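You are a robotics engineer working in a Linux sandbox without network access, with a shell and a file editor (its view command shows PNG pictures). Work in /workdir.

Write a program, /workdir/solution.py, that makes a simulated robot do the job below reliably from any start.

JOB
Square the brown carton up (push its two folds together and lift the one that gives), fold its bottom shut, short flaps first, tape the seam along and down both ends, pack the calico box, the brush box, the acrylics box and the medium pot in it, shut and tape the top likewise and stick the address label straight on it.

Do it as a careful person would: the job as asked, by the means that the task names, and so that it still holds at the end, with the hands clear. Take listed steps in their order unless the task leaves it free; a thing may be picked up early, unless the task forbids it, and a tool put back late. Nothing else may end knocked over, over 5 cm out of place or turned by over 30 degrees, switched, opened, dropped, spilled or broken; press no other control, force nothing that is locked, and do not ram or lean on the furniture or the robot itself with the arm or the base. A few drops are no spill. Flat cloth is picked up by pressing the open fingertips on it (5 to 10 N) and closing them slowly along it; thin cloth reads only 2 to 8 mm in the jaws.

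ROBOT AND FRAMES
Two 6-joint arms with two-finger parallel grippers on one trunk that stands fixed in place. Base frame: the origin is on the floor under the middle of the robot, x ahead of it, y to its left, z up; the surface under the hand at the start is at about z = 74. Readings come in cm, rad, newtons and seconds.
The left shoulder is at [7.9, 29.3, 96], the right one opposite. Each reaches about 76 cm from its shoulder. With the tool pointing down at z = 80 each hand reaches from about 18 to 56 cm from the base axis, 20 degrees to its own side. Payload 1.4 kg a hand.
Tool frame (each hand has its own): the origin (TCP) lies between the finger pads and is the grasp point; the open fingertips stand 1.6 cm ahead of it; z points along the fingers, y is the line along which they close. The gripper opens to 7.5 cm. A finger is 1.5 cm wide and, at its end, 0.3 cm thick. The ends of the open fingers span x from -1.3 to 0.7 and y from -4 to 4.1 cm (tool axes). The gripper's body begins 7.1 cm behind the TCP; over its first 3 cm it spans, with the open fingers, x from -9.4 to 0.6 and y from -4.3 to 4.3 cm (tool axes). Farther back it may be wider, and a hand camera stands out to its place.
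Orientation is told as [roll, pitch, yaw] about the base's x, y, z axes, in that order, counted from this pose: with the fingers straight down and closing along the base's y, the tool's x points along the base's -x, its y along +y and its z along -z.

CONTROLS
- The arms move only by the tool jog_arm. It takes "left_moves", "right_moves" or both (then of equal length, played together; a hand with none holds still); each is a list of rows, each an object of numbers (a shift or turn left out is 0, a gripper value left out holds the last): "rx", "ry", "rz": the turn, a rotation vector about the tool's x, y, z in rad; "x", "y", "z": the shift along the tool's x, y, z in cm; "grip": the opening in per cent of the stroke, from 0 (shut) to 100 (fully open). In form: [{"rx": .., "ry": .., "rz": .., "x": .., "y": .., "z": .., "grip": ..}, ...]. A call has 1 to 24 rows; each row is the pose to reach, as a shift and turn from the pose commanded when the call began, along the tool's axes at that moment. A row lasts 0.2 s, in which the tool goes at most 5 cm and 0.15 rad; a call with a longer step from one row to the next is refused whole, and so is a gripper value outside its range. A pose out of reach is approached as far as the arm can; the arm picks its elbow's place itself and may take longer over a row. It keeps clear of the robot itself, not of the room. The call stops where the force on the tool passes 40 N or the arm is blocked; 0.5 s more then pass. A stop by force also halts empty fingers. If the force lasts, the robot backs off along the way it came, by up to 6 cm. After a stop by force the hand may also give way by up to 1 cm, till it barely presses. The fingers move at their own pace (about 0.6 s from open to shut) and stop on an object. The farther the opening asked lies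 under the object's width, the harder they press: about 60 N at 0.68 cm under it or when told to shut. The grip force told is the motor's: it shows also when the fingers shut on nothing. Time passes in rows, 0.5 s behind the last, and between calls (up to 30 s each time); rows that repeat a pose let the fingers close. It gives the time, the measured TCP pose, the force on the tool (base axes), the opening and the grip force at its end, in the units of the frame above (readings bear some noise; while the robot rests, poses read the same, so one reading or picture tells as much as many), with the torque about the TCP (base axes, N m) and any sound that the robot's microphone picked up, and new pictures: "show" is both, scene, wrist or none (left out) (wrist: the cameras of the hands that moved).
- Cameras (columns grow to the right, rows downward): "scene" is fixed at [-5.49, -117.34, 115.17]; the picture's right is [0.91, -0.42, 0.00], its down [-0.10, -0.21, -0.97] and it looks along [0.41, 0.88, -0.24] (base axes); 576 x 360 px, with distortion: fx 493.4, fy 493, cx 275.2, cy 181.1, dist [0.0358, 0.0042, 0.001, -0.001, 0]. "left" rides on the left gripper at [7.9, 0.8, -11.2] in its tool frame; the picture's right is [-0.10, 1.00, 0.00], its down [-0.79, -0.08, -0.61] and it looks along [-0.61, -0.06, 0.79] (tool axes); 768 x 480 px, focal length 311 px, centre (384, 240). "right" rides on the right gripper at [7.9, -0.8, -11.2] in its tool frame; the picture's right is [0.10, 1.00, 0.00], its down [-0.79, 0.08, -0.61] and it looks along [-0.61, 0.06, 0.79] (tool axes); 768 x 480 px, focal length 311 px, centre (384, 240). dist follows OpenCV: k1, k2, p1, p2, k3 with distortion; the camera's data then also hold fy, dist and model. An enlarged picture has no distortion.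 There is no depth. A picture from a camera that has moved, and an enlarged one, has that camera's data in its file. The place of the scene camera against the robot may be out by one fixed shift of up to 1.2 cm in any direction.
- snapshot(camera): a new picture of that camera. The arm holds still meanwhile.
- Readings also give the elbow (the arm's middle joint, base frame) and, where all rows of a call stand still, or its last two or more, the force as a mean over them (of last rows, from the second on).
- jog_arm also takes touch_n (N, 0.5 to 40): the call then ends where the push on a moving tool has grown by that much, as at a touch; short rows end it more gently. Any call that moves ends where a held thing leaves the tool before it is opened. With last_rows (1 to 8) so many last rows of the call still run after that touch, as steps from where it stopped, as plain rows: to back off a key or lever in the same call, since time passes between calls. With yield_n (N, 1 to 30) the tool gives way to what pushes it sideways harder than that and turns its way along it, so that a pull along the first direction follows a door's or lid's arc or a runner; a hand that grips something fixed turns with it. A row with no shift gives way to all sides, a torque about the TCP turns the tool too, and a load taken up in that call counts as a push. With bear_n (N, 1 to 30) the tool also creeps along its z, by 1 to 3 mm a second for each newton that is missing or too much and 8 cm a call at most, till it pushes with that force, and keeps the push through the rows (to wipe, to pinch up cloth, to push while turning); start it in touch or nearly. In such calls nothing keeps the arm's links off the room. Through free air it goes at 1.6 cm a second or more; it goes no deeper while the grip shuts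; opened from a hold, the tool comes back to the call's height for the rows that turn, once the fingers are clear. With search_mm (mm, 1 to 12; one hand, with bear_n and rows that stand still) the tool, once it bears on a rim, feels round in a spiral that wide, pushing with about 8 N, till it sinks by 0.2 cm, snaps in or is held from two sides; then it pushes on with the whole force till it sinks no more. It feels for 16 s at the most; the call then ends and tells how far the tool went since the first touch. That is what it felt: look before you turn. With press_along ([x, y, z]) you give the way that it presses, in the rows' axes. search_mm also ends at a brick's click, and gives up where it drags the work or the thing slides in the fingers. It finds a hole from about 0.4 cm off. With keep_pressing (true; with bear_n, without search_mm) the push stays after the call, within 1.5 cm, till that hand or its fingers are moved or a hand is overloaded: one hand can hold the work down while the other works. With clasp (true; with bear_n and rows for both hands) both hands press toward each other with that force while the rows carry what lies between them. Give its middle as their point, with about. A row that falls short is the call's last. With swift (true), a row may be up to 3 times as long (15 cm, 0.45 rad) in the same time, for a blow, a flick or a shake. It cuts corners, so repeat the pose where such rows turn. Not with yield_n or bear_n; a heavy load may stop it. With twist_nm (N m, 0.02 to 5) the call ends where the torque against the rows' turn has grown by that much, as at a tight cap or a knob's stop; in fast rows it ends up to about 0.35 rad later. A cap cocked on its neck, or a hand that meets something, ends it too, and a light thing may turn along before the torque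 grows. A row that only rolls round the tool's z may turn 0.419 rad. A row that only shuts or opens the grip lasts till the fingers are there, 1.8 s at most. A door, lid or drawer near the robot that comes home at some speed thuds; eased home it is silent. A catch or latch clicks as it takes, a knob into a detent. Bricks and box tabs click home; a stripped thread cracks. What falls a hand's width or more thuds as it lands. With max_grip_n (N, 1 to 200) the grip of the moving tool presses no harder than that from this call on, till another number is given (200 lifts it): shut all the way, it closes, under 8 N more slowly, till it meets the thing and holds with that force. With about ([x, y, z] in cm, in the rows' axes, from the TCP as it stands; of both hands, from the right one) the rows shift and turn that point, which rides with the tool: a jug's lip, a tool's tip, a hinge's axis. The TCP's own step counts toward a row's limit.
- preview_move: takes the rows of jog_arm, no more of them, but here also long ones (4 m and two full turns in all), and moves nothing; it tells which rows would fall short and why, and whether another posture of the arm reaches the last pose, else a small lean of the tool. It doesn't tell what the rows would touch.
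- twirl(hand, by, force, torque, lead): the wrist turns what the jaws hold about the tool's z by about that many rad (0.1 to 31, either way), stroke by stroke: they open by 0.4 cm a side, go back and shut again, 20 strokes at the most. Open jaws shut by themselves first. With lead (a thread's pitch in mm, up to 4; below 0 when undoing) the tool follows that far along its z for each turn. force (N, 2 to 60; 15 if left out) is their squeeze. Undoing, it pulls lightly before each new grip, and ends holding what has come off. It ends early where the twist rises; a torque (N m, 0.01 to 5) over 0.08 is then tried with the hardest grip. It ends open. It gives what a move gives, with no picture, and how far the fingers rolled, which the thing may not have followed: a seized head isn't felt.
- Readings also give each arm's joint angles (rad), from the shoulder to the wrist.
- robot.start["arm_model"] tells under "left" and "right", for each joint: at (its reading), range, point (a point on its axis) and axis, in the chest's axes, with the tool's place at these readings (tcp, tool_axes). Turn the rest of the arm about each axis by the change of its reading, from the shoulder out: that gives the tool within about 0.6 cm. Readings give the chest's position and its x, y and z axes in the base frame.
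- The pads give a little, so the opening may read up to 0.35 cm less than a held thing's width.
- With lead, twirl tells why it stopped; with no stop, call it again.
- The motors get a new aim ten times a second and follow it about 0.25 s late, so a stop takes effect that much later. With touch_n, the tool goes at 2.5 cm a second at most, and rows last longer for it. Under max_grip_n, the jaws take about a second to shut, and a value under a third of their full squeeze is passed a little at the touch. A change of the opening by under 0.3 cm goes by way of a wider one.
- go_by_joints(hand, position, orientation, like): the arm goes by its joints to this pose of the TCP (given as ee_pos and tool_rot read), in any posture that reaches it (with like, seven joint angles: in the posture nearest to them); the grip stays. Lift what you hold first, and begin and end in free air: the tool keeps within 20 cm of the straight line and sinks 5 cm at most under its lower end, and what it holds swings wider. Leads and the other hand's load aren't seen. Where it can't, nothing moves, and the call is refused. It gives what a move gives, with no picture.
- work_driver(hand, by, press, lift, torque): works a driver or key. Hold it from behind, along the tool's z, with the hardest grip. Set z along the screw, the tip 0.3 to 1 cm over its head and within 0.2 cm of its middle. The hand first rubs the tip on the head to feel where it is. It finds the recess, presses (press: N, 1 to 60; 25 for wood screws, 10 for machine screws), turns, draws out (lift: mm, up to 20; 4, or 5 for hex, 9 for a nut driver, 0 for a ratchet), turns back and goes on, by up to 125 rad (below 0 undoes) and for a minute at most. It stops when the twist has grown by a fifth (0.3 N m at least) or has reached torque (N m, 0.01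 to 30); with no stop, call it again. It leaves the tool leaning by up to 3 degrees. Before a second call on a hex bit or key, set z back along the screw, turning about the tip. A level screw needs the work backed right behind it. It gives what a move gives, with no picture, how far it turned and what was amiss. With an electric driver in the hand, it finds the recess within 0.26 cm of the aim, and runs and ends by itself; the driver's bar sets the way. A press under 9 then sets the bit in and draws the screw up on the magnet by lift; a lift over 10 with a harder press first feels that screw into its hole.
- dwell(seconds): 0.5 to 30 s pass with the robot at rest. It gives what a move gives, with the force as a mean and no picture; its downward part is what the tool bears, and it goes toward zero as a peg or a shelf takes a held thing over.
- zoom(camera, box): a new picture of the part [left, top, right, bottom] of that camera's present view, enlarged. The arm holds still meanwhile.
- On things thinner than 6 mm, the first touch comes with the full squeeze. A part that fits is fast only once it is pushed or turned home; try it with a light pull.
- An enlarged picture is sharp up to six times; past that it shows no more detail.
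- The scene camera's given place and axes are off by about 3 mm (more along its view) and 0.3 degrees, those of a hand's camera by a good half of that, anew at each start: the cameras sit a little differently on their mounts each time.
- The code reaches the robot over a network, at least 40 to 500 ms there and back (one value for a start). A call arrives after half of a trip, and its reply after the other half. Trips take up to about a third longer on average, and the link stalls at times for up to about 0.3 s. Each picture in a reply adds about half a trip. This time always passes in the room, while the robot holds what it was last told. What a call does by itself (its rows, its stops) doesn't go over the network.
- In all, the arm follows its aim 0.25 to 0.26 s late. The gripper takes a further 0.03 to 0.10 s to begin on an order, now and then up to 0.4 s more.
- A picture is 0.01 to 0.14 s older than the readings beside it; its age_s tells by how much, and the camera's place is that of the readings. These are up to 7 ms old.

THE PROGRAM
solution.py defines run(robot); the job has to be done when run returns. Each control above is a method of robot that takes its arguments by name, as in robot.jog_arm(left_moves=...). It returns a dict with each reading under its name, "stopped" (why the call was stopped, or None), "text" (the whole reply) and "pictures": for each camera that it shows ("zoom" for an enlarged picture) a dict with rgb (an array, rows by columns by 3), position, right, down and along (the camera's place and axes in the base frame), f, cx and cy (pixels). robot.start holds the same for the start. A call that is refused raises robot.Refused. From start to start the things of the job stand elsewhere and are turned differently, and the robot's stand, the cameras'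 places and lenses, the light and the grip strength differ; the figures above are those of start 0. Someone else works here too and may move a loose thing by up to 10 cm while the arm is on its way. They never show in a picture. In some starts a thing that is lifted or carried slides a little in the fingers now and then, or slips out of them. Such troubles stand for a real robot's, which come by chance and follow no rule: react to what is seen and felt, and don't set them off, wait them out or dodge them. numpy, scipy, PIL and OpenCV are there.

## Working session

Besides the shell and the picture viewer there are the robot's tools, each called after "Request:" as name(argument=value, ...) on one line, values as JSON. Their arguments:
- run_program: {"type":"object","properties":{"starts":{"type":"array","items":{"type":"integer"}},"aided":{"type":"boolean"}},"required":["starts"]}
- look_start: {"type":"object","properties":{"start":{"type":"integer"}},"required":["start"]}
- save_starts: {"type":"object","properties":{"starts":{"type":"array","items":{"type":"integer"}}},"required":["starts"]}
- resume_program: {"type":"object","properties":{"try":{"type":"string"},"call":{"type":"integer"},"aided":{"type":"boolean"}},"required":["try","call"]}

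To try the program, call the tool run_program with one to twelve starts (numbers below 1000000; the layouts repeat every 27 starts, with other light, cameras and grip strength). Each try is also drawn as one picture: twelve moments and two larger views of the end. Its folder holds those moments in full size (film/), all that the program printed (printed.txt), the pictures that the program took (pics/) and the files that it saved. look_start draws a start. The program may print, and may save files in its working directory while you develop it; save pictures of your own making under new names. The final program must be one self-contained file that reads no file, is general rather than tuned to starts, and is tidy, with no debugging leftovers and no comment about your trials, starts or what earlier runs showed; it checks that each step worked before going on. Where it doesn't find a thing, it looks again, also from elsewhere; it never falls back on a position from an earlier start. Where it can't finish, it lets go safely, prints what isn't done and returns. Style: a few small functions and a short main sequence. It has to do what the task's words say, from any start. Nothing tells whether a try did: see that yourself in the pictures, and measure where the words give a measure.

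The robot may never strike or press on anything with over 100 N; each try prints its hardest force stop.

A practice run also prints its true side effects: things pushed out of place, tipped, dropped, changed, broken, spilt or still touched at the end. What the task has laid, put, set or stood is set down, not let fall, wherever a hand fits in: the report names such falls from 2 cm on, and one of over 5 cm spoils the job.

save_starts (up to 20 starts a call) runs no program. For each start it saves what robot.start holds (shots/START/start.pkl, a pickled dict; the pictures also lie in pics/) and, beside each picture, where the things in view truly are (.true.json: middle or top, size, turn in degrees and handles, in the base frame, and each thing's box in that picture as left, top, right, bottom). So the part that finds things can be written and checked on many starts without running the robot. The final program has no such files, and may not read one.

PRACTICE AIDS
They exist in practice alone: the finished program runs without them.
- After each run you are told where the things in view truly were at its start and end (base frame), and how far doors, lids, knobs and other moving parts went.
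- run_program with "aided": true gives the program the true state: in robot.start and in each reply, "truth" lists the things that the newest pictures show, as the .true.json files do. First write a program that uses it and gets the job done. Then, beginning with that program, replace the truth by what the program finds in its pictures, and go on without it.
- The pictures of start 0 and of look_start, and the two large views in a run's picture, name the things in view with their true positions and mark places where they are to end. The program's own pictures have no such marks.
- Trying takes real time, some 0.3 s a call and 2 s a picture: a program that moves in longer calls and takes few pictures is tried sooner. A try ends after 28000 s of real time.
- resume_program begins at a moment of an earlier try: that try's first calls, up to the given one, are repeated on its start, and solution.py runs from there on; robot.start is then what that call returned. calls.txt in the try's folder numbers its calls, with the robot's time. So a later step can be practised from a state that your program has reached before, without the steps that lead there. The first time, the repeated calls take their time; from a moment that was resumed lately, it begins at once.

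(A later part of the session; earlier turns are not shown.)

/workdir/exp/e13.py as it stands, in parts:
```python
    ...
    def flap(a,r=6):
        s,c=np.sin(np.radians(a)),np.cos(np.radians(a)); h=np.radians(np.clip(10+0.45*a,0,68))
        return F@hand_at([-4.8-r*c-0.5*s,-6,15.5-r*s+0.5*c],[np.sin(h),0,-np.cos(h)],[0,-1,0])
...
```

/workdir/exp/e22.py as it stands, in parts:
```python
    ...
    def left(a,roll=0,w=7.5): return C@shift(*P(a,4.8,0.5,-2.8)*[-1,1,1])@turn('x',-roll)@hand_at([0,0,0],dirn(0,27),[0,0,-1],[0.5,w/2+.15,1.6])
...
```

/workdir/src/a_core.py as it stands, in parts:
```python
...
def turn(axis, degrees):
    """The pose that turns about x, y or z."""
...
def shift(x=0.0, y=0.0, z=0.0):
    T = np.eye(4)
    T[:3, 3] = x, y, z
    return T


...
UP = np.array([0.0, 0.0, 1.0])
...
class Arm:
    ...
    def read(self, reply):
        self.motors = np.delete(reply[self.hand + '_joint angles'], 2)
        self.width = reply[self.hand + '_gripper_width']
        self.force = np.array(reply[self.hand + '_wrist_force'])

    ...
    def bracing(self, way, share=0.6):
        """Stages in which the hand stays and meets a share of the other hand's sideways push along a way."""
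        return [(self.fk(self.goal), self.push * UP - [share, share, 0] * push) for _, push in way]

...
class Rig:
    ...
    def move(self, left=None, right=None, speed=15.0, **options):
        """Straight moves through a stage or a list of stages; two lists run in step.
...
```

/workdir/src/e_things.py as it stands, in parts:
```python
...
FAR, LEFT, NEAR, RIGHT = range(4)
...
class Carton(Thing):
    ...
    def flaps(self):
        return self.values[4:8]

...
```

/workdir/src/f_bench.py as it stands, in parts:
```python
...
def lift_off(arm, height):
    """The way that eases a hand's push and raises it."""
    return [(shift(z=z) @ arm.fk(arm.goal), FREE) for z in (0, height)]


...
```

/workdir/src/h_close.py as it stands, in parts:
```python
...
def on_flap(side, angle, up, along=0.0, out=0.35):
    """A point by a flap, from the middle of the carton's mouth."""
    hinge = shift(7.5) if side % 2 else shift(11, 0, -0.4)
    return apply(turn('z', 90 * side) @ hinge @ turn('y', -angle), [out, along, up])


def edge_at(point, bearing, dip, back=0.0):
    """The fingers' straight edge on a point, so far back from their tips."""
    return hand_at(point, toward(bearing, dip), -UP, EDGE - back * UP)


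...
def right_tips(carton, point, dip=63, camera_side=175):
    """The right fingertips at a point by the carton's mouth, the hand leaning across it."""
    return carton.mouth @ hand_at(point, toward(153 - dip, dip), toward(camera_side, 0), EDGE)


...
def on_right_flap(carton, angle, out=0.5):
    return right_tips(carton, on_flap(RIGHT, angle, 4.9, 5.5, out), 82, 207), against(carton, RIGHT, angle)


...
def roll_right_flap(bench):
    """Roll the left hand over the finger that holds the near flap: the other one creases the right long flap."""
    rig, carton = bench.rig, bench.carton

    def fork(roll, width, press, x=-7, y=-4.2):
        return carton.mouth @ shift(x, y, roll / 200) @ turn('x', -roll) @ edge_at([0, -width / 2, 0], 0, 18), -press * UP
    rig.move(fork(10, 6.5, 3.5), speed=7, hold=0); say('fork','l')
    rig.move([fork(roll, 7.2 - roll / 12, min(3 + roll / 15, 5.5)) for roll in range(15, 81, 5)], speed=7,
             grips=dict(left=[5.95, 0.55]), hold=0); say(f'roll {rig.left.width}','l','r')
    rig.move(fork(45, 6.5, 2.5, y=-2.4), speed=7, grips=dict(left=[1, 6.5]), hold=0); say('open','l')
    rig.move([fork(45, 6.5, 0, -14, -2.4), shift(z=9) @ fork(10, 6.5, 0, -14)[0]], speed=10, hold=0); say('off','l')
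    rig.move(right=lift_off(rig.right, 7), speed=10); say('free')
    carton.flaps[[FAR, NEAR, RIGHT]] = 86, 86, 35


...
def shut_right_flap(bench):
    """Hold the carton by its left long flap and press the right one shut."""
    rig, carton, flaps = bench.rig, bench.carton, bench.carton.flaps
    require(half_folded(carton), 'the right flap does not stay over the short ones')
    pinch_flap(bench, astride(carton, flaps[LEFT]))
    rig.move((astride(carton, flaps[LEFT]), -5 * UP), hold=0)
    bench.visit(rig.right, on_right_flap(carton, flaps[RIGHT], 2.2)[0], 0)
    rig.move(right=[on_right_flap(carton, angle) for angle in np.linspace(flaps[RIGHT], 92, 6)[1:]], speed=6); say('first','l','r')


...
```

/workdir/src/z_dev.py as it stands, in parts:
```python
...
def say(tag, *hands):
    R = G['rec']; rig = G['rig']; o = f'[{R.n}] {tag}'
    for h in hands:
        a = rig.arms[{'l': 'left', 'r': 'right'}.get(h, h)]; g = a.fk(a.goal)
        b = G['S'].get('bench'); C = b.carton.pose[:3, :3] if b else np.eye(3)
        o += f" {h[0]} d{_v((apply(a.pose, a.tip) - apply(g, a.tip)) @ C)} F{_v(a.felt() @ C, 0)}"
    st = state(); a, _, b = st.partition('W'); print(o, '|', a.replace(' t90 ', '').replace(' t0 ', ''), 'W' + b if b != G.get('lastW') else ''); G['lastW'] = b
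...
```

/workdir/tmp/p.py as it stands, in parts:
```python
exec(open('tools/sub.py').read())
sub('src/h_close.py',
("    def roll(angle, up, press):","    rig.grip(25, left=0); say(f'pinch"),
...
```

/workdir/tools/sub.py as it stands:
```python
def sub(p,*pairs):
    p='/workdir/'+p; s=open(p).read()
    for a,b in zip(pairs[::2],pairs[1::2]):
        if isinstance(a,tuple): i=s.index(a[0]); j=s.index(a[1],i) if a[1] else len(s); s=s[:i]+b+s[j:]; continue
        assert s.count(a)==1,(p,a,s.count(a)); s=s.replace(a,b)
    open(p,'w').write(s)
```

```bash
cd /workdir && cat exp/common.py && ./go end && ./dryall 15 16 | cut -c1-200
```

```text
def TR(k): return G['rec'].truth[k]
def flat_frame():
    # origin: on the table under the front wall's middle; x away from the robot, y to the left
    t=TR('front bottom flap'); c=np.array(TR('brown carton')['centre']); p=np.array(TR('back wall')['pivot'])
    y=unit((c-p)*[1,1,0]); return pose([c[0],c[1],74],np.c_[np.cross(y,[0,0,1]),y,[0,0,1]])
def tipF(arm,F,own=TIP): return apply(inv(F)@arm.pose,own).round(2).tolist()
def cam_at(arm,eye,target):
    best=None
    for a in range(0,360,20):
        z=unit(np.subtract(target,eye)); x=unit(np.cross(z,[np.cos(np.radians(a)),np.sin(np.radians(a)),0]))
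        T=pose(eye,np.c_[x,np.cross(z,x),z])@turn('x',-24)@inv(arm.camera); q,room=arm.ik(T)
        low=apply(T,[[0,4,1.6],[0,-4,1.6],[-9.4,5,-7],[-9.4,-5,-7]])
        if low[:,2].min()<82: room-=5
        if best is None or room>best[0]: best=room,T
    print('room',best[0]); return best[1]
def zoomw(tag,arm,at,s=112):
    v=View(G['start']['pictures'][arm.hand],arm); u=v.project(at); u=np.clip(u,[s,s/1.6],[768-s,480-s/1.6])
    p=G['rec'].zoom(camera=arm.hand,box=[float(b) for b in (u[0]-s,u[1]-s/1.6,u[0]+s,u[1]+s/1.6)])['pictures']['zoom']; keep(tag,View(p,arm))
def spit(c,psi): return shift(*c)@turn('z',psi)@turn('y',90)   # z along the axis, x down
def truthK(end='bottom'):
    T=G['rec'].truth; R=G['rec']
    p={k:np.array(T[f'{k} {end} flap']['pivot']) for k in('left','right','front','back')}; stale=[k for k in p if f'{k} {end} flap' not in R.fresh]
    if stale: print('stale',stale)
    c=(p['left']+p['right'])/2; h=wrap(heading(p['right']-p['left'])+45,180)-45; print('C',c,round(h)); return shift(*c[:2],74)@turn('z',h)
dirn=lambda h,p:(turn('z',h)@turn('y',p))[:3,0]
def onflap(a,r,o): s,c=np.sin(np.radians(a)),np.cos(np.radians(a)); return -r*s+o*c, r*c+o*s
ROLLER=np.array([14.15,-5.05,2.75])
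def gunC(x,z,th,y=0): return shift(x,y,z)@turn('y',-th)@pose([0,0,0],np.array([[0,0,-1],[1,0,0],[0,-1,0]]).T)@shift(*-ROLLER)
def gun_truth(): t=TR('red tape gun'); return shift(*t['centre'][:2],74)@turn('z',t['yaw'])
def others():
    R=G['rec']
    for k in R.fresh:
        if 'tape' in k: print('   ',k,{a:b for a,b in R.truth[k].items() if a not in('name','box')})
def roller(C,held):
    R=G['rig'].right; T=inv(C)@R.pose@held; p=apply(T,ROLLER); x=T[:3,0]; z=T[:3,2]
    return f'roller {p} th {np.degrees(np.arctan2(x[0],-x[2])):.0f} axis yaw {np.degrees(np.arcsin(z[0])):.0f} tilt {np.degrees(np.arcsin(z[2])):.0f} felt {R.felt()@C[:3,:3]}'
def inhand(th,h='right'):
    R=G['rec']
    if th.name not in R.fresh: return '?'
    t=R.truth[th.name]; return _v(apply(inv(G['rig'].arms[h].pose),t['centre']))+f" tilt {t['tilt']}"
def rest_of_close(bench):
    take_gun(bench); run_tape(bench); put_down(bench, bench.rig.right, bench.gun.values); require(taped(bench), 'tape')
def steps(rig,S,upto='end'):
    names=['cal','room','square','bottom','over','pack','top','label','back','end']; F=[None,*JOB.values(),put_gun_back,lambda b:b.travel(**PARK)]
    at=G.get('from')
    if at is None: S['bench']=Bench(rig); checkpoint('cal'); at='cal'
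    b=S['bench']
    if at in('fold1','fold3'):
        i=names.index({'fold1':'bottom','fold3':'top'}[at]); todo=[rest_of_close]; F[i]=lambda b,f=F[i]:(todo.pop() if todo else f)(b)
    at={'stand1':'square','fold1':'square','stand3':'pack','fold3':'pack'}.get(at,at)
    for i in range(names.index(at)+1,names.index(upto)+1):
        if not persevere(b,F[i]): return print('GAVE UP',names[i])
        checkpoint(names[i])
10:59:26
16 Traceback (most recent call last):
16 File "/workdir/tools/dry.py", line 5, in <module>
16 dirs=[os.path.abspath(d if '/' in d else sorted(glob.glob(f'/workdir/runs/*_start{d}/v/*_sv15.pkl'))[-1].split('/v/')[0]) for d in sys.argv[1:] or ['0']]
16 ~~~~~~~~~~~~~~~~~~~~~~~~~~~~~~~~~~~~~~~~~~~~~~~~~~~~~~~~~~~^^^^
16 IndexError: list index out of range
set_walls blockl n=1: 15: -0.5 F13
stand_carton>lift_carton rC n=1: 15: -0.5 body-carton4
lean roll_right_flap right n=1: 15: -9 
close_carton>bar_long_flaps>T LR n=1: 15: 1.9 tipB-stalk
close_carton>bar_long_flaps LR n=1: 15: 2.2 tipA-body
close_carton>bar_long_flaps lC n=1: 15: -0.2 body-carton4
roll_to>roll LR n=1: 15: 3.1 tipA-groller
lean along_seam left n=1: 15: -10 
run_tape>along_seam LR n=1: 15: 3.1 tipA-groller
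down_near_end>roll rK n=1: 15: 2.0 motor-trunk
roll_to>roll rK n=1: 15: 2.0 motor-trunk
roll blockl n=1: 15: 0.3 F20
```

Request:
run_program(starts=[12,16,24,10], aided=true)

```text
start 12: the program ran to its end; ended at 1323 s after 554 calls; force stops 0; side effects: none; picture: runs/103_start12/film.png
truly, at the start (base frame, cm): brown carton middle [47.9, -5.0, 74.2], turned -74.0 degrees; calico box middle [40.2, 11.0, 75.8], turned 16.0 degrees; brown carton inside top [43.8, -6.1, 81.8], turned -74.0 degrees; brush box middle [38.2, 17.8, 75.0], turned 16.0 degrees; acrylics box middle [28.8, 26.2, 75.7], turned -21.0 degrees; medium pot middle [38.5, 32.8, 75.9], turned 59.0 degrees; address label middle [56.1, 21.8, 81.5], turned -74.0 degrees; brown carton left bottom flap middle [39.0, -3.9, 74.8], turned to 0.0 degrees (shut 90.0, open 0.0); brown carton front bottom flap middle [39.6, -7.4, 74.2], turned to 0.0 degrees (shut 90.0, open 0.0); label feeder middle [59.7, 22.9, 77.7], turned -74.0 degrees; brown carton back bottom flap middle [43.7, -21.8, 75.1], turned to 0.0 degrees (shut 90.0, open 0.0); brown carton left wall middle [46.9, -1.6, 74.8], turned to 2.0 degrees (shut 90.0, open 0.0); brown carton right bottom flap middle [45.1, -25.0, 74.4], turned to -0.0 degrees (shut 90.0, open 0.0); brown carton left top flap middle [54.8, 0.7, 74.8], turned to 0.0 degrees (shut 90.0, open 0.0); brown carton back wall middle [52.0, -19.4, 75.1], turned to 178.0 degrees (shut 90.0, open 0.0); brown carton front top flap middle [56.2, -2.6, 74.2], turned to 0.0 degrees (shut 90.0, open 0.0)
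truly, at the end (base frame, cm): brown carton middle [52.1, -8.4, 79.0], turned -42.0 degrees; address label middle [48.4, -9.8, 84.0], turned -132.0 degrees; brown carton back top flap middle [44.3, -16.9, 83.8], turned to 89.8 degrees (shut 90.0, open 0.0); brown carton back wall middle [41.8, -19.7, 79.0], turned to 89.9 degrees (shut 90.0, open 0.0); used round brush middle [20.5, 64.4, 84.1], turned -45.0 degrees; used flat brush middle [21.5, 64.7, 84.6], turned -45.0 degrees; used filbert brush middle [21.7, 65.9, 83.6], turned -45.0 degrees; brown carton right top flap middle [52.4, -19.0, 83.4], turned to 89.7 degrees (shut 90.0, open 0.0); brown carton back bottom flap middle [44.3, -16.9, 74.2], turned to 90.0 degrees (shut 90.0, open 0.0); brown brush pot middle [19.8, 66.5, 80.2], turned -45.0 degrees; brown carton front top flap middle [49.6, -11.2, 83.8], turned to 89.6 degrees (shut 90.0, open 0.0); brown carton right wall middle [55.2, -21.6, 79.0], turned to 90.1 degrees (shut 90.0, open 0.0); brown carton left wall middle [38.7, -6.5, 79.0], turned to 90.1 degrees (shut 90.0, open 0.0)
truly, parts that move: brown carton left bottom flap turns from 90 (shut) to 0 (open) degrees: 0 at the start, 0 to 103.7 on the way, 89.7 at the end; brown carton front bottom flap turns from 90 (shut) to 0 (open) degrees: 0 at the start, -1.5 to 90.3 on the way, 90 at the end; brown carton back bottom flap turns from 90 (shut) to 0 (open) degrees: 0 at the start, -1.8 to 90.3 on the way, 90 at the end; brown carton left wall turns from 90 (shut) to 0 (open) degrees: 2 at the start, 2 to 135 on the way, 90.1 at the end; brown carton right bottom flap turns from 90 (shut) to 0 (open) degrees: -0 at the start, -0 to 120.9 on the way, 89.7 at the end; brown carton left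 top flap turns from 90 (shut) to 0 (open) degrees: 0 at the start, 0 to 98.6 on the way, 89.7 at the end; brown carton back wall turns from 90 (shut) to 0 (open) degrees: 178 at the start, 45 to 178 on the way, 89.9 at the end; brown carton front top flap turns from 90 (shut) to 0 (open) degrees: 0 at the start, -4.3 to 89.6 on the way, 89.6 at the end

start 16: the program ran to its end; ended at 745 s after 271 calls; force stops 0; side effects: none; picture: runs/103_start16/film.png
truly, at the start (base frame, cm): brown carton middle [47.9, -12.0, 74.2], turned -74.0 degrees; calico box middle [39.8, 4.5, 75.8], turned 20.0 degrees; brown carton inside top [43.8, -13.2, 81.8], turned -74.0 degrees; brush box middle [38.9, 25.7, 75.0], turned -47.0 degrees; acrylics box middle [34.2, 15.8, 75.7], turned 18.0 degrees; medium pot middle [27.4, 26.7, 75.9], turned 160.0 degrees; address label middle [53.3, 22.9, 81.5], turned -71.0 degrees; brown carton left bottom flap middle [39.0, -10.9, 74.8], turned to 0.0 degrees (shut 90.0, open 0.0); brown carton front bottom flap middle [39.6, -14.4, 74.2], turned to 0.0 degrees (shut 90.0, open 0.0); brown carton left wall middle [46.9, -8.7, 74.8], turned to 2.0 degrees (shut 90.0, open 0.0); label feeder middle [56.9, 24.1, 77.7], turned -71.0 degrees; brown carton back bottom flap middle [43.7, -28.8, 75.1], turned to 0.0 degrees (shut 90.0, open 0.0); brown carton right bottom flap middle [45.1, -32.1, 74.4], turned to -0.0 degrees (shut 90.0, open 0.0); brown carton left top flap middle [54.8, -6.4, 74.8], turned to 0.0 degrees (shut 90.0, open 0.0); brown carton back wall middle [52.0, -26.4, 75.1], turned to 178.0 degrees (shut 90.0, open 0.0); brown carton front top flap middle [56.2, -9.7, 74.2], turned to 0.0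 degrees (shut 90.0, open 0.0)
truly, at the end (base frame, cm): brown carton middle [42.1, -22.1, 86.4], turned -37.0 degrees; calico box middle [39.8, 4.5, 75.8], turned 20.0 degrees; brown carton inside top [46.8, -16.0, 90.6], turned -37.0 degrees; medium pot middle [27.4, 26.7, 75.9], turned 160.0 degrees; address label middle [53.3, 22.9, 81.5], turned -71.0 degrees; brown carton left bottom flap middle [41.0, -11.5, 90.8], turned to 90.0 degrees (shut 90.0, open 0.0); brown carton left wall middle [37.9, -9.2, 86.4], turned to 89.6 degrees (shut 90.0, open 0.0); brown carton back bottom flap middle [49.2, -12.9, 91.2], turned to 90.3 degrees (shut 90.0, open 0.0); brown carton front bottom flap middle [44.4, -19.0, 91.2], turned to 90.3 degrees (shut 90.0, open 0.0); brown carton left top flap middle [37.9, -9.1, 78.2], turned to -1.0 degrees (shut 90.0, open 0.0); brown carton back wall middle [51.5, -9.9, 86.4], turned to 90.4 degrees (shut 90.0, open 0.0); brown carton right bottom flap middle [52.7, -20.4, 90.8], turned to 90.0 degrees (shut 90.0, open 0.0); brown carton back top flap middle [51.5, -10.0, 77.8], turned to 1.3 degrees (shut 90.0, open 0.0); brown carton front top flap middle [42.2, -22.0, 77.8], turned to 1.3 degrees (shut 90.0, open 0.0); brown carton right wall middle [55.7, -22.8, 86.4], turned to 89.6 degrees (shut 90.0, open 0.0); brown carton right top flap middle [55.7, -22.8, 78.2], turned to -0.0 degrees (shut 90.0, open 0.0)
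truly, parts that move: brown carton left bottom flap turns from 90 (shut) to 0 (open) degrees: 0 at the start, 0 to 129.8 on the way, 90 at the end; brown carton front bottom flap turns from 90 (shut) to 0 (open) degrees: 0 at the start, 0 to 90.3 on the way, 90.3 at the end; brown carton left wall turns from 90 (shut) to 0 (open) degrees: 2 at the start, 2 to 135 on the way, 89.6 at the end; brown carton back bottom flap turns from 90 (shut) to 0 (open) degrees: 0 at the start, -0.1 to 90.3 on the way, 90.3 at the end; brown carton right bottom flap turns from 90 (shut) to 0 (open) degrees: -0 at the start, -0 to 120 on the way, 90 at the end; brown carton left top flap turns from 90 (shut) to 0 (open) degrees: 0 at the start, -1.7 to 0 on the way, -1 at the end; brown carton back wall turns from 90 (shut) to 0 (open) degrees: 178 at the start, 45 to 178 on the way, 90.4 at the end; brown carton front top flap turns from 90 (shut) to 0 (open) degrees: 0 at the start, -6 to 7.8 on the way, 1.3 at the end

start 24: the program ran to its end; ended at 1156 s after 472 calls; force stops 0; side effects: kit carton back is still touched; kit carton back top is still touched; kit carton front top is still touched; picture: runs/103_start24/film.png
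truly, at the start (base frame, cm): brown carton middle [53.8, -16.2, 74.2], turned -85.0 degrees; calico box middle [40.3, -0.6, 75.8], turned 12.0 degrees; brown carton inside top [49.6, -16.6, 81.8], turned -85.0 degrees; brush box middle [39.9, 4.5, 75.0], turned 8.0 degrees; acrylics box middle [43.7, 22.1, 75.7], turned 93.0 degrees; medium pot middle [28.4, 12.0, 75.9], turned -133.0 degrees; address label middle [54.6, 11.4, 81.5], turned -97.0 degrees; brown carton left bottom flap middle [45.3, -13.4, 74.8], turned to 0.0 degrees (shut 90.0, open 0.0); brown carton front bottom flap middle [45.2, -16.9, 74.2], turned to 0.0 degrees (shut 90.0, open 0.0); brown carton back bottom flap middle [46.4, -31.8, 75.1], turned to 0.0 degrees (shut 90.0, open 0.0); label feeder middle [58.4, 10.9, 77.7], turned -97.0 degrees; brown carton left wall middle [53.5, -12.7, 74.8], turned to 2.0 degrees (shut 90.0, open 0.0); brown carton right bottom flap middle [47.1, -35.3, 74.4], turned to -0.0 degrees (shut 90.0, open 0.0); brown carton back wall middle [55.0, -31.1, 75.1], turned to 178.0 degrees (shut 90.0, open 0.0); used round brush middle [20.6, 50.2, 84.1], turned -45.0 degrees; used flat brush middle [21.6, 50.6, 84.6], turned -45.0 degrees
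truly, at the end (base frame, cm): brown carton middle [52.0, -7.8, 79.0], turned -37.0 degrees; calico box middle [45.6, -17.7, 76.5], turned -37.0 degrees; brush box middle [45.0, -18.2, 79.3], turned -36.0 degrees; acrylics box middle [48.0, -11.1, 76.4], turned 142.0 degrees; medium pot middle [48.9, -12.2, 80.0], turned 152.0 degrees; address label middle [54.6, 11.4, 81.5], turned -97.0 degrees; brown carton left top flap middle [41.5, -9.6, 83.5], turned to 88.5 degrees (shut 90.0, open 0.0); brown carton back top flap middle [44.1, -18.6, 87.1], turned to 31.1 degrees (shut 90.0, open 0.0); brown carton left wall middle [38.4, -7.4, 79.0], turned to 89.8 degrees (shut 90.0, open 0.0); brown carton back wall middle [42.9, -20.2, 79.0], turned to 90.2 degrees (shut 90.0, open 0.0); brown carton right top flap middle [53.4, -18.4, 83.5], turned to 88.4 degrees (shut 90.0, open 0.0); brown carton front top flap middle [49.9, -10.7, 85.1], turned to 70.4 degrees (shut 90.0, open 0.0); brown carton right wall middle [56.4, -20.7, 79.0], turned to 89.8 degrees (shut 90.0, open 0.0); brown carton back bottom flap middle [45.2, -17.1, 74.2], turned to 90.0 degrees (shut 90.0, open 0.0); brown carton right bottom flap middle [53.4, -18.4, 74.5], turned to 89.7 degrees (shut 90.0, open 0.0); brown carton front bottom flap middle [49.7, -10.9, 74.2], turned to 90.0 degrees (shut 90.0, open 0.0)
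truly, parts that move: brown carton left bottom flap turns from 90 (shut) to 0 (open) degrees: 0 at the start, 0 to 106.5 on the way, 89.7 at the end; brown carton front bottom flap turns from 90 (shut) to 0 (open) degrees: 0 at the start, 0 to 90.3 on the way, 90 at the end; brown carton back bottom flap turns from 90 (shut) to 0 (open) degrees: 0 at the start, 0 to 90.3 on the way, 90 at the end; brown carton left wall turns from 90 (shut) to 0 (open) degrees: 2 at the start, 2 to 135 on the way, 89.8 at the end; brown carton right bottom flap turns from 90 (shut) to 0 (open) degrees: -0 at the start, -0 to 115.5 on the way, 89.7 at the end; brown carton back wall turns from 90 (shut) to 0 (open) degrees: 178 at the start, 45 to 178 on the way, 90.2 at the end; brown carton left top flap turns from 90 (shut) to 0 (open) degrees: 0 at the start, 0 to 103.1 on the way, 88.5 at the end; brown carton front top flap turns from 90 (shut) to 0 (open) degrees: 0 at the start, -4.4 to 70.4 on the way, 70.4 at the end

start 10: the program ran to its end; ended at 521 s after 173 calls; force stops 0; side effects: kit carton back bottom is still touched; picture: runs/103_start10/film.png
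truly, at the start (base frame, cm): brown carton middle [49.7, -22.2, 74.2], turned -78.0 degrees; calico box middle [43.6, -5.1, 75.8], turned 3.0 degrees; brown carton inside top [45.6, -23.0, 81.8], turned -78.0 degrees; brush box middle [44.4, 0.4, 75.0], turned 13.0 degrees; acrylics box middle [33.1, 7.5, 75.7], turned 5.0 degrees; medium pot middle [53.3, 13.7, 75.9], turned 61.0 degrees; address label middle [60.4, 4.8, 81.5], turned -70.0 degrees; brown carton left bottom flap middle [41.0, -20.4, 74.8], turned to 0.0 degrees (shut 90.0, open 0.0); brown carton front bottom flap middle [41.3, -23.9, 74.2], turned to 0.0 degrees (shut 90.0, open 0.0); brown carton left wall middle [49.0, -18.7, 74.8], turned to 2.0 degrees (shut 90.0, open 0.0); brown carton back bottom flap middle [44.3, -38.6, 75.1], turned to 0.0 degrees (shut 90.0, open 0.0); brown carton right bottom flap middle [45.4, -42.0, 74.4], turned to -0.0 degrees (shut 90.0, open 0.0); brown carton left top flap middle [57.1, -17.1, 74.8], turned to 0.0 degrees (shut 90.0, open 0.0); brown carton back wall middle [52.7, -36.9, 75.1], turned to 178.0 degrees (shut 90.0, open 0.0); brown carton front top flap middle [58.2, -20.4, 74.2], turned to 0.0 degrees (shut 90.0, open 0.0); label feeder middle [64.0, 6.1, 77.7], turned -70.0 degrees
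truly, at the end (base frame, cm): brown carton middle [37.2, -26.4, 86.4], turned -20.0 degrees; calico box middle [36.7, 15.7, 75.8], turned 2.0 degrees; brown carton inside top [39.9, -19.2, 90.6], turned -20.0 degrees; acrylics box middle [33.1, 7.5, 75.7], turned 5.0 degrees; medium pot middle [53.3, 13.7, 75.9], turned 61.0 degrees; address label middle [60.4, 4.8, 81.5], turned -70.0 degrees; brown carton back bottom flap middle [41.7, -15.7, 91.4], turned to 87.3 degrees (shut 90.0, open 0.0); brown carton back wall middle [43.0, -12.1, 86.4], turned to 91.9 degrees (shut 90.0, open 0.0); brown carton left bottom flap middle [33.1, -16.8, 90.9], turned to 89.4 degrees (shut 90.0, open 0.0); brown carton left wall middle [29.6, -15.4, 86.4], turned to 88.1 degrees (shut 90.0, open 0.0); brown carton right bottom flap middle [47.0, -21.7, 90.8], turned to 89.6 degrees (shut 90.0, open 0.0); brown carton front bottom flap middle [37.7, -25.0, 94.7], turned to 22.5 degrees (shut 90.0, open 0.0); brown carton back top flap middle [43.0, -12.1, 77.8], turned to -0.6 degrees (shut 90.0, open 0.0); brown carton right wall middle [50.6, -23.1, 86.4], turned to 88.1 degrees (shut 90.0, open 0.0); brown carton left top flap middle [29.7, -15.4, 78.1], turned to 1.2 degrees (shut 90.0, open 0.0); brown carton right top flap middle [50.6, -23.1, 78.2], turned to 0.0 degrees (shut 90.0, open 0.0)
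truly, parts that move: brown carton left bottom flap turns from 90 (shut) to 0 (open) degrees: 0 at the start, 0 to 110.4 on the way, 89.4 at the end; brown carton front bottom flap turns from 90 (shut) to 0 (open) degrees: 0 at the start, 0 to 49 on the way, 22.5 at the end; brown carton left wall turns from 90 (shut) to 0 (open) degrees: 2 at the start, 2 to 135 on the way, 88.1 at the end; brown carton back bottom flap turns from 90 (shut) to 0 (open) degrees: 0 at the start, -0.6 to 87.3 on the way, 87.3 at the end; brown carton right bottom flap turns from 90 (shut) to 0 (open) degrees: -0 at the start, -0 to 113.7 on the way, 89.6 at the end; brown carton left top flap turns from 90 (shut) to 0 (open) degrees: 0 at the start, -0.3 to 1.3 on the way, 1.2 at the end; brown carton back wall turns from 90 (shut) to 0 (open) degrees: 178 at the start, 45 to 178 on the way, 91.9 at the end; brown carton front top flap turns from 90 (shut) to 0 (open) degrees: 0 at the start, -3 to 0.3 on the way, -1.3 at the end
```

```bash
cd /workdir; cat > ms <<'EOF'
#!/bin/bash
# ./ms run : mishaps of each start of a run
cd /workdir; for d in runs/${1}_start*; do echo "## $d"; grep -E "Mishap|  at \[|EXC|GAVE|^label|^tape|FAILED|^end|!!" $d/out.txt | grep -v heard | cut -c1-${2:-170}; done
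EOF
chmod +x ms; ./ms 103
```

```text
## runs/103_start10
Mishap: the right flap does not stay over the short ones.
   at [136] close_carton>shut_right_flap
Mishap: the flaps are not held shut.
   at [159] close_carton>crease_left_flap>held_shut
Mishap: the long flap is not between the fingers.
   at [172] close_carton>shut_right_flap>pinch_flap
EXC Abort() experiment:1937 > steps:1935 > persevere:1735 > note_mishap:1865
end 173 calls 520 s real 438 cpu 53
## runs/103_start12
[116] find carton FAILED s0.22 46.0,-15.1,-40.6,88.8 90,40,90,90 err -1.9,-3.1,-24.5,-1.1 90 F 83 19 83 24
Mishap: the flaps are not held shut.
   at [118] close_carton>crease_left_flap>held_shut
Mishap: the flaps are not held shut.
   at [150] close_carton>crease_left_flap>held_shut
tape 46,45,46,46,47,49,50,49,50,49,54,12,13,12,9,65,65,59
   [413] !! left hand out of reach: row 4 (row 4: meet the robot's body; short by 0.7 cm and 0.017 rad)
   [415] !! left hand out of reach: row 1 (row 1: meet the robot's body; short by 2.2 cm and 0.07 rad)
   [428] !! left hand out of reach: row 16 (row 16: meet the robot's body; short by 0.5 cm and 0.07 rad)
   [430] !! left hand out of reach: row 2 (row 2: meet the robot's body; short by 1.2 cm and 0.087 rad)
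   [432] !! left hand out of reach: row 2 (row 2: meet the robot's body; short by 1.3 cm and 0.087 rad)
   [434] !! left hand out of reach: row 1 (row 1: meet the robot's body; short by 1.4 cm and 0.087 rad)
tape 47,45,45,43,44,46,48,50,49,50,51,53,16,14,16,42,40,41
[511] find stuck  FAILED s0.01 48.6,-10.3,-40.9  err -7.5,-32.1,-56.9 
label False -1.5,4.0 0.0
label True -1.9,4.0 0.2
end 554 calls 1323 s real 1475 cpu 84
## runs/103_start16
[118] find carton FAILED s0.59 45.7,-14.8,-41.3,87.5 90,40,90,90 err -2.2,-2.6,-23.6,-2.5 90 F 80 5 80 16
[120] find carton FAILED s0.59 45.7,-14.8,-41.3,87.5 90,40,90,90 err -2.2,-2.6,-23.6,-2.5 90 F 80 5 80 16
[122] find carton FAILED s0.27 45.7,-14.8,-41.3,87.5 90,40,90,90 err -2.2,-2.6,-23.6,-2.5 90 F 80 5 80 16
Mishap: the carton is not to be found.
   at [122] close_carton>crease_left_flap>held_shut>locate
Mishap: the flaps are not held shut.
   at [178] close_carton>crease_left_flap>held_shut
[223] find tape g FAILED s0.55 57.1,-50.4,36.3  err -.4,.3,.3 
tape 0,0,48,49,49,51,51,52,52,52,56,59,10,10,10,54,48,50
Mishap: the tape does not cover the seam and both ends.
   at [270] close_carton
EXC Abort() experiment:1937 > steps:1935 > persevere:1735 > note_mishap:1865
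end 271 calls 744 s real 789 cpu 63
## runs/103_start24
Mishap: the right flap does not stay over the short ones.
   at [135] close_carton>shut_right_flap
Mishap: the flaps are not held shut.
   at [170] close_carton>crease_left_flap>held_shut
[206] find carton FAILED s0.59 45.7,-15.2,-40.3,90.4 90,90,90,90 err .6,-.2,-.6,.5 90 F 90 89 90 90
tape 46,45,44,48,49,46,48,49,48,49,51,48,11,11,10,58,51,44
   [456] !! left hand out of reach: row 15 (row 15: meet the robot's body; short by 0.7 cm and 0.122 rad)
   [458] !! left hand out of reach: row 1 (row 1: meet the robot's body; short by 0.4 cm and 0.017 rad)
   [460] !! left hand out of reach: row 1 (row 1: meet the robot's body; short by 0.5 cm and 0.035 rad)
   [462] !! left hand out of reach: row 1 (row 1: meet the robot's body; short by 0.6 cm and 0.035 rad)
   [464] !! left hand out of reach: row 1 (row 1: meet the robot's body; short by 0.6 cm and 0.035 rad)
   [466] !! left hand out of reach: row 1 (row 1: meet the robot's body; short by 0.6 cm and 0.035 rad)
   [468] !! left hand out of reach: row 1 (row 1: meet the robot's body; short by 0.6 cm and 0.035 rad)
   [470] !! left hand out of reach: row 1 (row 1: meet the robot's body; short by 0.6 cm and 0.035 rad)
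Mishap: out of reach, approached as far as the arm can: row 1 (row 1: the arm would meet the robot's body; short by 0.6 cm and 0.035 rad).
   at [471] close_carton>crease_left_flap>move
EXC Abort() experiment:1937 > steps:1935 > persevere:1735 > note_mishap:1865
end 472 calls 1156 s real 1277 cpu 84
```

```bash
cd /workdir && for s in 10 12 16 24; do echo "## $s"; grep -E "\] (both|roll [0-9]|open|off|free|pinch|first|77|dragged)|Mishap" runs/103_start$s/out.txt | awk '/both/{n++} n>=1' | head -14 | cut -c1-150; done
```

```text
## 10
[118] both l d.2,.1,.0 F1,-0,-5 r d-.6,-.4,-.3 F1,0,-3 | C.2,.0 y-1 W92 F 92 -1 97 -0
[120] roll 0.84 l d.7,1.8,1.6 F-1,-2,-3 r d.8,3.0,2.6 F-0,-2,-7 | C1.7,3.8 y-7 t95  W92 F 93 -1 110 49
[121] open l d-.1,-.9,.5 F2,0,-4 | C1.9,1.9 y-11 W89 F 83 -1 86 22
[122] off l d.2,-.7,.8 F-7,3,1 | C.4,1.5 y-17 W89 F 84 -1 85 21
[123] free | C.3,1.6 y-17 W90 F 81 -1 83 21
[128] pinch 0.28 l d.4,-.2,-.1 F-2,-0,1 | C.2,.1 y2 W90 F 81 1 83 20
[132] dragged l d.0,-.2,.2 F-2,1,1 | C-.4,.0 y0 
Mishap: the right flap does not stay over the short ones.
[150] pinch 0.28 l d-.1,.2,-.4 F-1,-0,1 | C-.1,.1 y0 W90 F 81 3 83 20
[153] first l d-.1,2.3,-.6 F-4,-3,-3 r d.7,-1.9,.3 F-1,2,-11 | C.4,3.3 y6 t91  W90 F 81 5 83 23
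[154] 77 l d-.1,1.2,.4 F-0,-2,-2 r d1.2,-2.2,-1.9 F-2,2,-3 | C.1,2.6 y15 W90 F 89 75 89 26
[156] open l d-.2,.9,-.2 F-4,-1,2 | C-.3,4.2 y17 W90 F 86 36 85 24
[157] off l d.4,.8,.8 F-2,-1,-1 | C-.3,4.1 y18 
Mishap: the flaps are not held shut.
## 12
[87] both l d-.1,.2,-.2 F2,-0,-5 r d-.3,-.3,-.9 F-0,-1,-1 | C.1,.4 y3 W88 F 104 -2 94 -2
[89] roll 0.68 l d.0,.2,-.1 F-10,3,0 r d0,.7,.2 F-0,-1,-3 | C1.4,3.2 y-6 W92 F 113 -1 90 54
[90] open l d-.2,-.7,.1 F2,0,-4 | C1.7,3.2 y-7 W88 F 95 -1 87 24
[91] off l d.1,-.3,.4 F-3,1,1 | C.9,3.2 y-10 W88 F 96 -1 86 24
[92] free | C.9,3.2 y-10 W88 F 80 -1 86 24
[97] pinch 0.29 l d0,.1,-.1 F-0,-0,0 | C.2,.2 y1 
[100] dragged l d-.1,.0,-.1 F-0,-1,0 | C.1,0 y0 W88 F 80 -2 86 24
[107] pinch 0.31 l d-.1,.4,-.5 F-1,-0,1 | C.1,.4 y0 W88 F 80 -1 86 23
[110] first l d-.1,2.3,-.6 F-3,-3,-3 r d.6,-2.0,-.3 F-1,2,-9 | C.6,3.4 y6 t91  W88 F 80 1 86 26
[111] 77 l d.0,.6,4.4 F5,-1,-8 r d2.8,-1.7,-1.1 F-4,2,-5 | C.7,1.9 y24 t85  W90 F 84 27 84 24
[113] open l d.4,1.2,1.2 F-3,-2,0 | C.4,4.3 y15 t84  W90 F 84 21 84 29
[114] off l d.2,.5,.6 F1,-1,-2 | C-.6,3.6 y25 W90 F 83 19 83 24
Mishap: the flaps are not held shut.
[130] pinch 0.29 l d.2,.1,.1 F-1,-0,1 | C-.2,.2 y-1 W90 F 83 18 83 24
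## 16
[88] both l d0,.1,-.3 F2,-0,-5 r d-.6,-.4,.2 F0,0,-4 | C.4,.4 y0 W88 F 92 -0 97 -0
[90] roll 0.68 l d.7,1.6,.9 F-7,-0,-2 r d.6,2.8,2.6 F-0,-3,-7 | C2.0,4.2 y-5 t93  W92 F 94 -0 130 52
[91] open l d-.3,-.5,-.1 F4,-1,-4 | C1.7,2.9 y-9 W88 F 89 -0 92 24
[92] off l d.1,-.8,.8 F-3,2,0 | C.8,2.8 y-13 W87 F 90 -0 88 24
[93] free | C.8,2.9 y-13 W87 F 77 -0 88 23
[98] pinch 0.28 l d.1,.2,-.1 F-1,-0,1 | C.3,.4 y1 W87 F 77 0 88 23
[102] dragged l d.0,.0,.2 F-3,-0,1 | C-.2,.3 y0 W88 F 77 1 88 22
[109] pinch 0.3 l d.1,.1,-.2 F-2,-0,1 | C.0,.4 y-0 W88 F 77 3 87 21
[112] first l d.0,2.2,-.1 F-1,-3,-4 r d1.0,-2.1,.5 F-1,3,-12 | C.6,3.2 y6 t91  W88 F 78 4 87 23
[113] 77 l d-.5,2.1,4.3 F5,-2,-9 r d2.9,-1.7,-.7 F-3,2,-7 | C1.3,1.8 y23 W90 F 80 17 80 16
[115] open l d-.1,1.5,1.6 F2,-1,-2 | C1.3,3.3 y19 t89  W90 F 80 9 80 16
[116] off l d.1,.5,.9 F4,-1,-3 | C0,3.3 y24 W90 F 80 5 80 16
Mishap: the carton is not to be found.
[133] pinch 0.28 l d.2,.2,-.1 F-1,-0,1 | C.2,.3 y-0 W90 F 79 4 79 15
## 24
[117] both l d.1,.3,.2 F2,-0,-5 r d-.6,-.6,-.5 F1,0,-2 | C.3,.2 y-1 W88 F 96 0 92 0
[119] roll 0.8 l d.5,1.3,1.2 F-3,-2,-2 r d.5,2.0,1.9 F-1,-2,-5 | C2.1,3.2 y-9 t94  W92 F 99 0 89 47
[120] open l d-.1,-.6,.5 F5,-0,-5 | C1.9,2.0 y-13 W90 F 84 0 84 21
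[121] off l d.2,-.4,.9 F-5,2,1 | C.1,1.5 y-18 W90 F 84 0 81 19
[122] free | C.0,1.5 y-17 W90 F 82 0 81 19
[127] pinch 0.29 l d.1,.2,.4 F0,-0,-0 | C.2,.3 y1 W90 F 81 3 81 18
[131] dragged l d.3,-.1,.5 F-1,1,-1 | C.0,.2 y0 W90 F 81 4 81 18
Mishap: the right flap does not stay over the short ones.
[151] both l d-.2,.5,-.6 F1,-0,-4 r d-.4,-.3,-.6 F0,0,-3 | C-.1,.3 y0 W89 F 97 1 102 18
[153] roll 0.69 l d-.6,-1.0,.7 F2,1,-5 r d-.4,-.2,-.5 F0,0,-3 | C-.2,.6 y0 W89 F 110 1 91 70
[154] open l d-.2,-.8,.4 F3,0,-4 | C.3,1.3 y-4 W92 F 97 1 85 34
[155] off l d.2,-.7,.8 F-5,2,1 | C-.2,1.3 y-6 W91 F 97 1 83 33
[156] free | C-.2,1.3 y-6 W91 F 86 1 83 32
[161] pinch 0.29 l d.0,.2,.1 F0,-0,-0 | C.2,.4 y1 W91 F 86 4 83 32
```

```bash
cd /workdir && for s in 12 16 24; do echo "## $s"; grep -E "\] (roll [0-9]|free|first|77)|Mishap|tip" runs/103_start$s/out.txt | tail -n +6 | cut -c1-150; done; echo; grep -h "\] first" runs/09[23]_start*/out.txt runs/08[4-9]_start*/out.txt | cut -c1-130 | head -12
```

```text
## 12
Mishap: the flaps are not held shut.
[144] first l d-.2,2.0,-.4 F-2,-3,-4 r d.4,-2.1,0 F-1,2,-10 | C-.1,3.2 y6 t91  W90 F 83 22 83 26
[145] 77 l d-.6,2.1,-.4 F-0,-3,-2 r d.6,-2.3,-.5 F-1,2,-8 | C-.4,3.0 y6 W92 F 88 78 89 27
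   tip 5.3,-8.5,-.2
Mishap: the flaps are not held shut.
[175] first l d0,.9,-.3 F-1,-1,-4 r d-.1,.1,-.1 F0,-0,-8 | C-.3,1.7 y2 W90 F 90 45 90 90
[176] 77 l d-.2,1.1,-.3 F-1,-2,-2 r d-.1,-.2,-.1 F-0,0,-8 | C-.4,1.4 y2 W91 F 90 78 90 90
   tip 5.3,-4.3,.1
   tip .8,-2.0,.0
[411] roll 0.65 l d-.4,-1.1,-.2 F-0,1,-4 r d.2,.5,-.8 F-0,-1,-2 | C.1,1.4 y-3 W90 F 109 -1 88 64
[418] free | C.1,1.6 y-5 W90 F 84 -1 84 28
[427] first l d.1,.3,-.1 F-4,-1,-3 r d.5,.4,-.2 F-0,-0,-8 | C.6,.9 y3 W90 F 90 0 90 90
[435] 77 l d.2,.0,.1 F2,1,-1 r d.4,.5,-.2 F-0,-0,-8 | C.5,.9 y3 W90 F 90 72 90 90
   tip 5.4,-2.9,.1
   tip .5,-2.5,-.1
## 16
[151] roll 0.64 l d-.4,-1.0,.6 F-0,1,-4 r d-.5,.1,-.2 F1,1,-4 | C-.2,.8 y0 W90 F 111 4 95 70
[154] free | C-.9,1.5 y-9 W88 F 82 4 88 34
[172] first l d0,1.8,-.3 F-3,-2,-3 r d.2,-2.9,-.3 F-0,3,-10 | C.6,2.6 y4 t91  W88 F 82 7 88 33
[173] 77 l d-.4,2.0,-.1 F-1,-3,-2 r d.4,-2.7,-.3 F-1,3,-9 | C.4,2.8 y6 W90 F 89 77 89 30
   tip 4.2,-8.2,.1
Mishap: the flaps are not held shut.
[203] first l d.3,.6,-.1 F-4,-1,-4 r d-.2,-.1,0 F0,0,-9 | C0,.7 y0 W90 F 90 48 90 90
[204] 77 l d.2,.5,-.1 F-3,-1,-2 r d-.2,-.1,.0 F0,0,-9 | C.0,.6 y-0 W90 F 90 77 90 90
   tip 4.9,-3.2,.4
   tip 1.4,-1.3,.2
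Mishap: the tape does not cover the seam and both ends.
## 24
[164] first l d0,1.4,.1 F-1,-2,-5 r d.3,-2.7,-.6 F-1,3,-9 | C.7,2.5 y6 W91 F 86 5 84 33
[165] 77 l d-.4,1.6,.1 F-1,-3,-2 r d.2,-2.2,-.7 F-0,2,-7 | C.1,2.8 y8 W92 F 88 76 89 29
   tip 3.5,-7.9,-.4
Mishap: the flaps are not held shut.
[195] first l d.2,.3,.1 F-3,-1,-4 r d-.1,.5,-.4 F0,-1,-7 | C-.3,.5 y0 W90 F 90 43 90 90
[196] 77 l d.1,.2,.1 F-2,-0,-1 r d-.2,.3,-.4 F0,-1,-7 | C-.3,.4 y0 W90 F 90 77 90 90
   tip 5.1,-2.6,0
   tip 1.6,-1.6,.3
[433] roll 0.71 l d.0,-.7,.3 F2,0,-3 r d.2,.9,-.5 F-0,-2,-2 | C.8,2.2 y-2 t89  W90 F 113 -1 103 60
[436] free | C.6,1.9 y-7 W90 F 84 -1 83 25
[455] first l d.1,1.3,-.1 F-4,-1,-3 r d.4,-3.0,-.2 F-1,3,-9 | C.6,2.2 y4 W90 F 84 5 84 28
Mishap: out of reach, approached as far as the arm can: row 1 (row 1: the arm would meet the robot's body; short by 0.6 cm and 0.035 rad).

[177] first l d.1,.4,-.7 F2,0,-7 r d-.4,-.7,-.1 F0,1,-9 | C-.3,.5 y1 W92 F 90 -2 90 90
[416] first l d-.1,.2,-.2 F-3,-1,-3 r d.0,-.2,-.3 F-0,-0,-8 | C-.1,.5 y1 W92 F 90 0 90 90
[178] first l d.1,.1,-.1 F-4,0,-3 r d-.2,.1,-.4 F0,-0,-7 | C-.1,.2 y0 W89 F 90 2 90 90
[172] first l d.1,0,-.3 F-2,-0,-4 r d.2,.2,-.4 F-0,-0,-8 | C.2,.6 y2 W89 F 90 2 90 90
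[161] first l d.1,.0,-.1 F-3,-0,-3 r d-.2,.3,-.4 F0,-1,-7 | C.3,.3 y1 W90 F 90 1 90 90
[395] first l d.1,.1,-.1 F-3,-0,-3 r d-.1,.0,-.5 F-0,-0,-7 | C.2,.4 y1 W89 F 90 2 90 90
[137] first l d.1,2.1,-.3 F-5,-2,-3 r d.5,-2.3,-.4 F-1,2,-7 | C.4,3.1 y6 t91  W92 F 88 4 79 26
[174] first l d-.2,2.5,-.6 F-3,-3,-4 r d.8,-1.6,1.3 F-1,3,-13 | C.2,3.5 y8 t91  W90 F 78 13 80 15
[206] first l d-.1,2.2,-.5 F-1,-3,-5 r d.7,-1.5,0 F-1,2,-9 | C.3,3.5 y8 t91  W90 F 82 15 82 23
[170] first l d-.2,.1,-.2 F0,-0,-5 r d-.3,-.6,-.2 F0,1,-9 | C-.4,.1 y1 t92  W88 F 90 2 90 90
```

```bash
cd /workdir && python3 - <<'EOF'
exec(open('tools/sub.py').read())
sub('src/h_close.py',('    def fork(roll','    rig.move(right=lift_off(rig.right, 7)'),'''    def fork(roll, width, y, press=5, x=-7, z=0):
        return (carton.mouth @ shift(x, y, z + roll / 150) @ turn('x', -roll) @ edge_at([0, -width / 2, 0], 0, 18),
                -press * UP)
    for rolls, widths, y in (((12, 56), (5, 1.7), -5.8), ((35, 82), (7, 0.6), -2.2)):
        rig.move(fork(rolls[0], widths[0], y, 3.5), speed=7, grips=dict(left=widths[0]), hold=0); say('fork','l')
        rig.move([fork(roll, width, y) for roll, width in np.linspace(*zip(rolls, widths), 10)], speed=7,
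                 grips=dict(left=widths), hold=0); say(f'roll {rig.left.width}','l','r')
    rig.move(fork(40, 5.5, -2, 0, z=1.7), speed=7, grips=dict(left=[1.5, 5.5]), hold=0); say('open','l')
    rig.move([fork(40, 5.5, -2, 0, -14, 1.7), fork(10, 5.5, -4, 0, -14, 10)], speed=10, hold=0); say('off','l')
''','''the other one creases the right long flap."""''','''the other one creases the right long flap.

    It rolls first close to the hinge, where the carton cannot slide away, then far from it, where the flap has room."""''',
'''    return right_tips(carton, on_flap(RIGHT, angle, 4.9, 5.5, out), 82, 207)''','''    lever = np.interp(angle, [60, 90], [6.2, 4.9])
    return right_tips(carton, on_flap(RIGHT, angle, lever, 5.5, out), 82, 207)''',
'''    rig.move(right=[on_right_flap(carton, angle) for angle in np.linspace(flaps[RIGHT], 92, 6)[1:]], speed=6)''','''    way = [on_right_flap(carton, angle) for angle in np.linspace(flaps[RIGHT], 92, 6)[1:]]
    rig.move(rig.left.bracing(way), way, speed=6)''')
EOF
cat exp/f1.py; grep -h "checkpoint stand" runs/103_start*/out.txt; ./mk exp/f1.py runs/103_start24/ck_stand1.pkl
```

```text
def experiment(rig,S):
    global take_gun
    def take_gun(b): raise Abort()
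    steps(rig,S,'bottom')
== checkpoint stand1 at call 108, 323 s, real 282
== checkpoint stand1 at call 77, 219 s, real 214
== checkpoint stand3 at call 399, 974 s, real 1116
== checkpoint stand1 at call 77, 230 s, real 218
== checkpoint stand1 at call 107, 298 s, real 269
== checkpoint stand3 at call 421, 1048 s, real 1173
11:26:48
## dry resume
   close_carton>fold_short_flaps 114 rC -0.5 body-carton10 @2/2
   close_carton>fold_short_flaps 115 rC -0.5 body-carton10 @2/10
   close_carton>bar_long_flaps>travel>swing 139 LR 2.1 tipB-body @11/11
   close_carton>bar_long_flaps 140 LR 2.2 tipA-body @2/15; lC -0.2 body-carton4 @12/15
EXC Abort() experiment:1946 > steps:1941 > persevere:1738 > <lambda>:1725 > close_carton:1583 > take_gun:1945
end 144 calls 98 s real 2 cpu 3
```

```bash
cd /workdir && python3 - <<'EOF'
exec(open('tools/sub.py').read())
sub('src/h_close.py','grips=dict(left=widths[0])','grips=dict(left=[rig.left.width, widths[0]])')
EOF
./mk exp/f1.py "runs/103_start*/ck_stand1.pkl" nodry; grep -n "^RESUME" solution.py
```

```text
11:26:58
1947:RESUME='/workdir/runs/103_start*/ck_stand1.pkl'
```

Request:
resume_program(try="103_start16", call=77, aided=true)

```text
start 16: the program ran to its end; ended at 463 s after 86 calls; force stops 0; side effects: kit carton front bottom is still touched; kit carton back bottom is still touched; picture: runs/104_start16/film.png
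truly, at the start (base frame, cm): brown carton middle [47.9, -12.0, 74.2], turned -74.0 degrees; calico box middle [39.8, 4.5, 75.8], turned 20.0 degrees; brown carton inside top [43.8, -13.2, 81.8], turned -74.0 degrees; brush box middle [38.9, 25.7, 75.0], turned -47.0 degrees; acrylics box middle [34.2, 15.8, 75.7], turned 18.0 degrees; medium pot middle [27.4, 26.7, 75.9], turned 160.0 degrees; address label middle [53.3, 22.9, 81.5], turned -71.0 degrees; brown carton left bottom flap middle [39.0, -10.9, 74.8], turned to 0.0 degrees (shut 90.0, open 0.0); brown carton front bottom flap middle [39.6, -14.4, 74.2], turned to 0.0 degrees (shut 90.0, open 0.0); brown carton left wall middle [46.9, -8.7, 74.8], turned to 2.0 degrees (shut 90.0, open 0.0); label feeder middle [56.9, 24.1, 77.7], turned -71.0 degrees; brown carton back bottom flap middle [43.7, -28.8, 75.1], turned to 0.0 degrees (shut 90.0, open 0.0); brown carton right bottom flap middle [45.1, -32.1, 74.4], turned to -0.0 degrees (shut 90.0, open 0.0); brown carton left top flap middle [54.8, -6.4, 74.8], turned to 0.0 degrees (shut 90.0, open 0.0); brown carton back wall middle [52.0, -26.4, 75.1], turned to 178.0 degrees (shut 90.0, open 0.0); brown carton front top flap middle [56.2, -9.7, 74.2], turned to 0.0 degrees (shut 90.0, open 0.0)
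truly, at the end (base frame, cm): brown carton middle [41.7, -21.5, 86.4], turned -38.0 degrees; calico box middle [39.8, 4.5, 75.8], turned 20.0 degrees; brown carton inside top [46.5, -15.5, 90.6], turned -38.0 degrees; medium pot middle [27.4, 26.7, 75.9], turned 160.0 degrees; brown carton front bottom flap middle [44.1, -18.6, 91.2], turned to 90.3 degrees (shut 90.0, open 0.0); brown carton back bottom flap middle [48.6, -12.3, 91.3], turned to 88.5 degrees (shut 90.0, open 0.0); brown carton right bottom flap middle [52.1, -20.1, 90.8], turned to 90.0 degrees (shut 90.0, open 0.0); brown carton left bottom flap middle [40.6, -10.8, 90.8], turned to 90.0 degrees (shut 90.0, open 0.0); brown carton back wall middle [51.0, -9.3, 86.4], turned to 88.8 degrees (shut 90.0, open 0.0); brown carton right wall middle [55.1, -22.4, 86.4], turned to 91.2 degrees (shut 90.0, open 0.0); brown carton left wall middle [37.6, -8.5, 86.4], turned to 91.2 degrees (shut 90.0, open 0.0); brown carton front top flap middle [41.9, -21.3, 77.8], turned to 3.7 degrees (shut 90.0, open 0.0); brown carton back top flap middle [51.1, -9.2, 77.8], turned to -1.4 degrees (shut 90.0, open 0.0); brown carton right top flap middle [55.1, -22.4, 78.1], turned to 0.0 degrees (shut 90.0, open 0.0); brown carton left top flap middle [37.6, -8.4, 78.1], turned to -0.7 degrees (shut 90.0, open 0.0); carton leaflet middle [79.2, -3.1, 87.3], turned -76.0 degrees
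truly, parts that move: brown carton left bottom flap turns from 90 (shut) to 0 (open) degrees: 0 at the start, 0 to 108.3 on the way, 90 at the end; brown carton front bottom flap turns from 90 (shut) to 0 (open) degrees: 0 at the start, 0 to 90.3 on the way, 90.3 at the end; brown carton left wall turns from 90 (shut) to 0 (open) degrees: 2 at the start, 2 to 135 on the way, 91.2 at the end; brown carton back bottom flap turns from 90 (shut) to 0 (open) degrees: 0 at the start, -0.6 to 88.5 on the way, 88.5 at the end; brown carton right bottom flap turns from 90 (shut) to 0 (open) degrees: -0 at the start, -0 to 122.5 on the way, 90 at the end; brown carton left top flap turns from 90 (shut) to 0 (open) degrees: 0 at the start, -0.8 to 0 on the way, -0.7 at the end; brown carton back wall turns from 90 (shut) to 0 (open) degrees: 178 at the start, 45 to 178 on the way, 88.8 at the end; brown carton front top flap turns from 90 (shut) to 0 (open) degrees: 0 at the start, 0 to 3.7 on the way, 3.7 at the end
```

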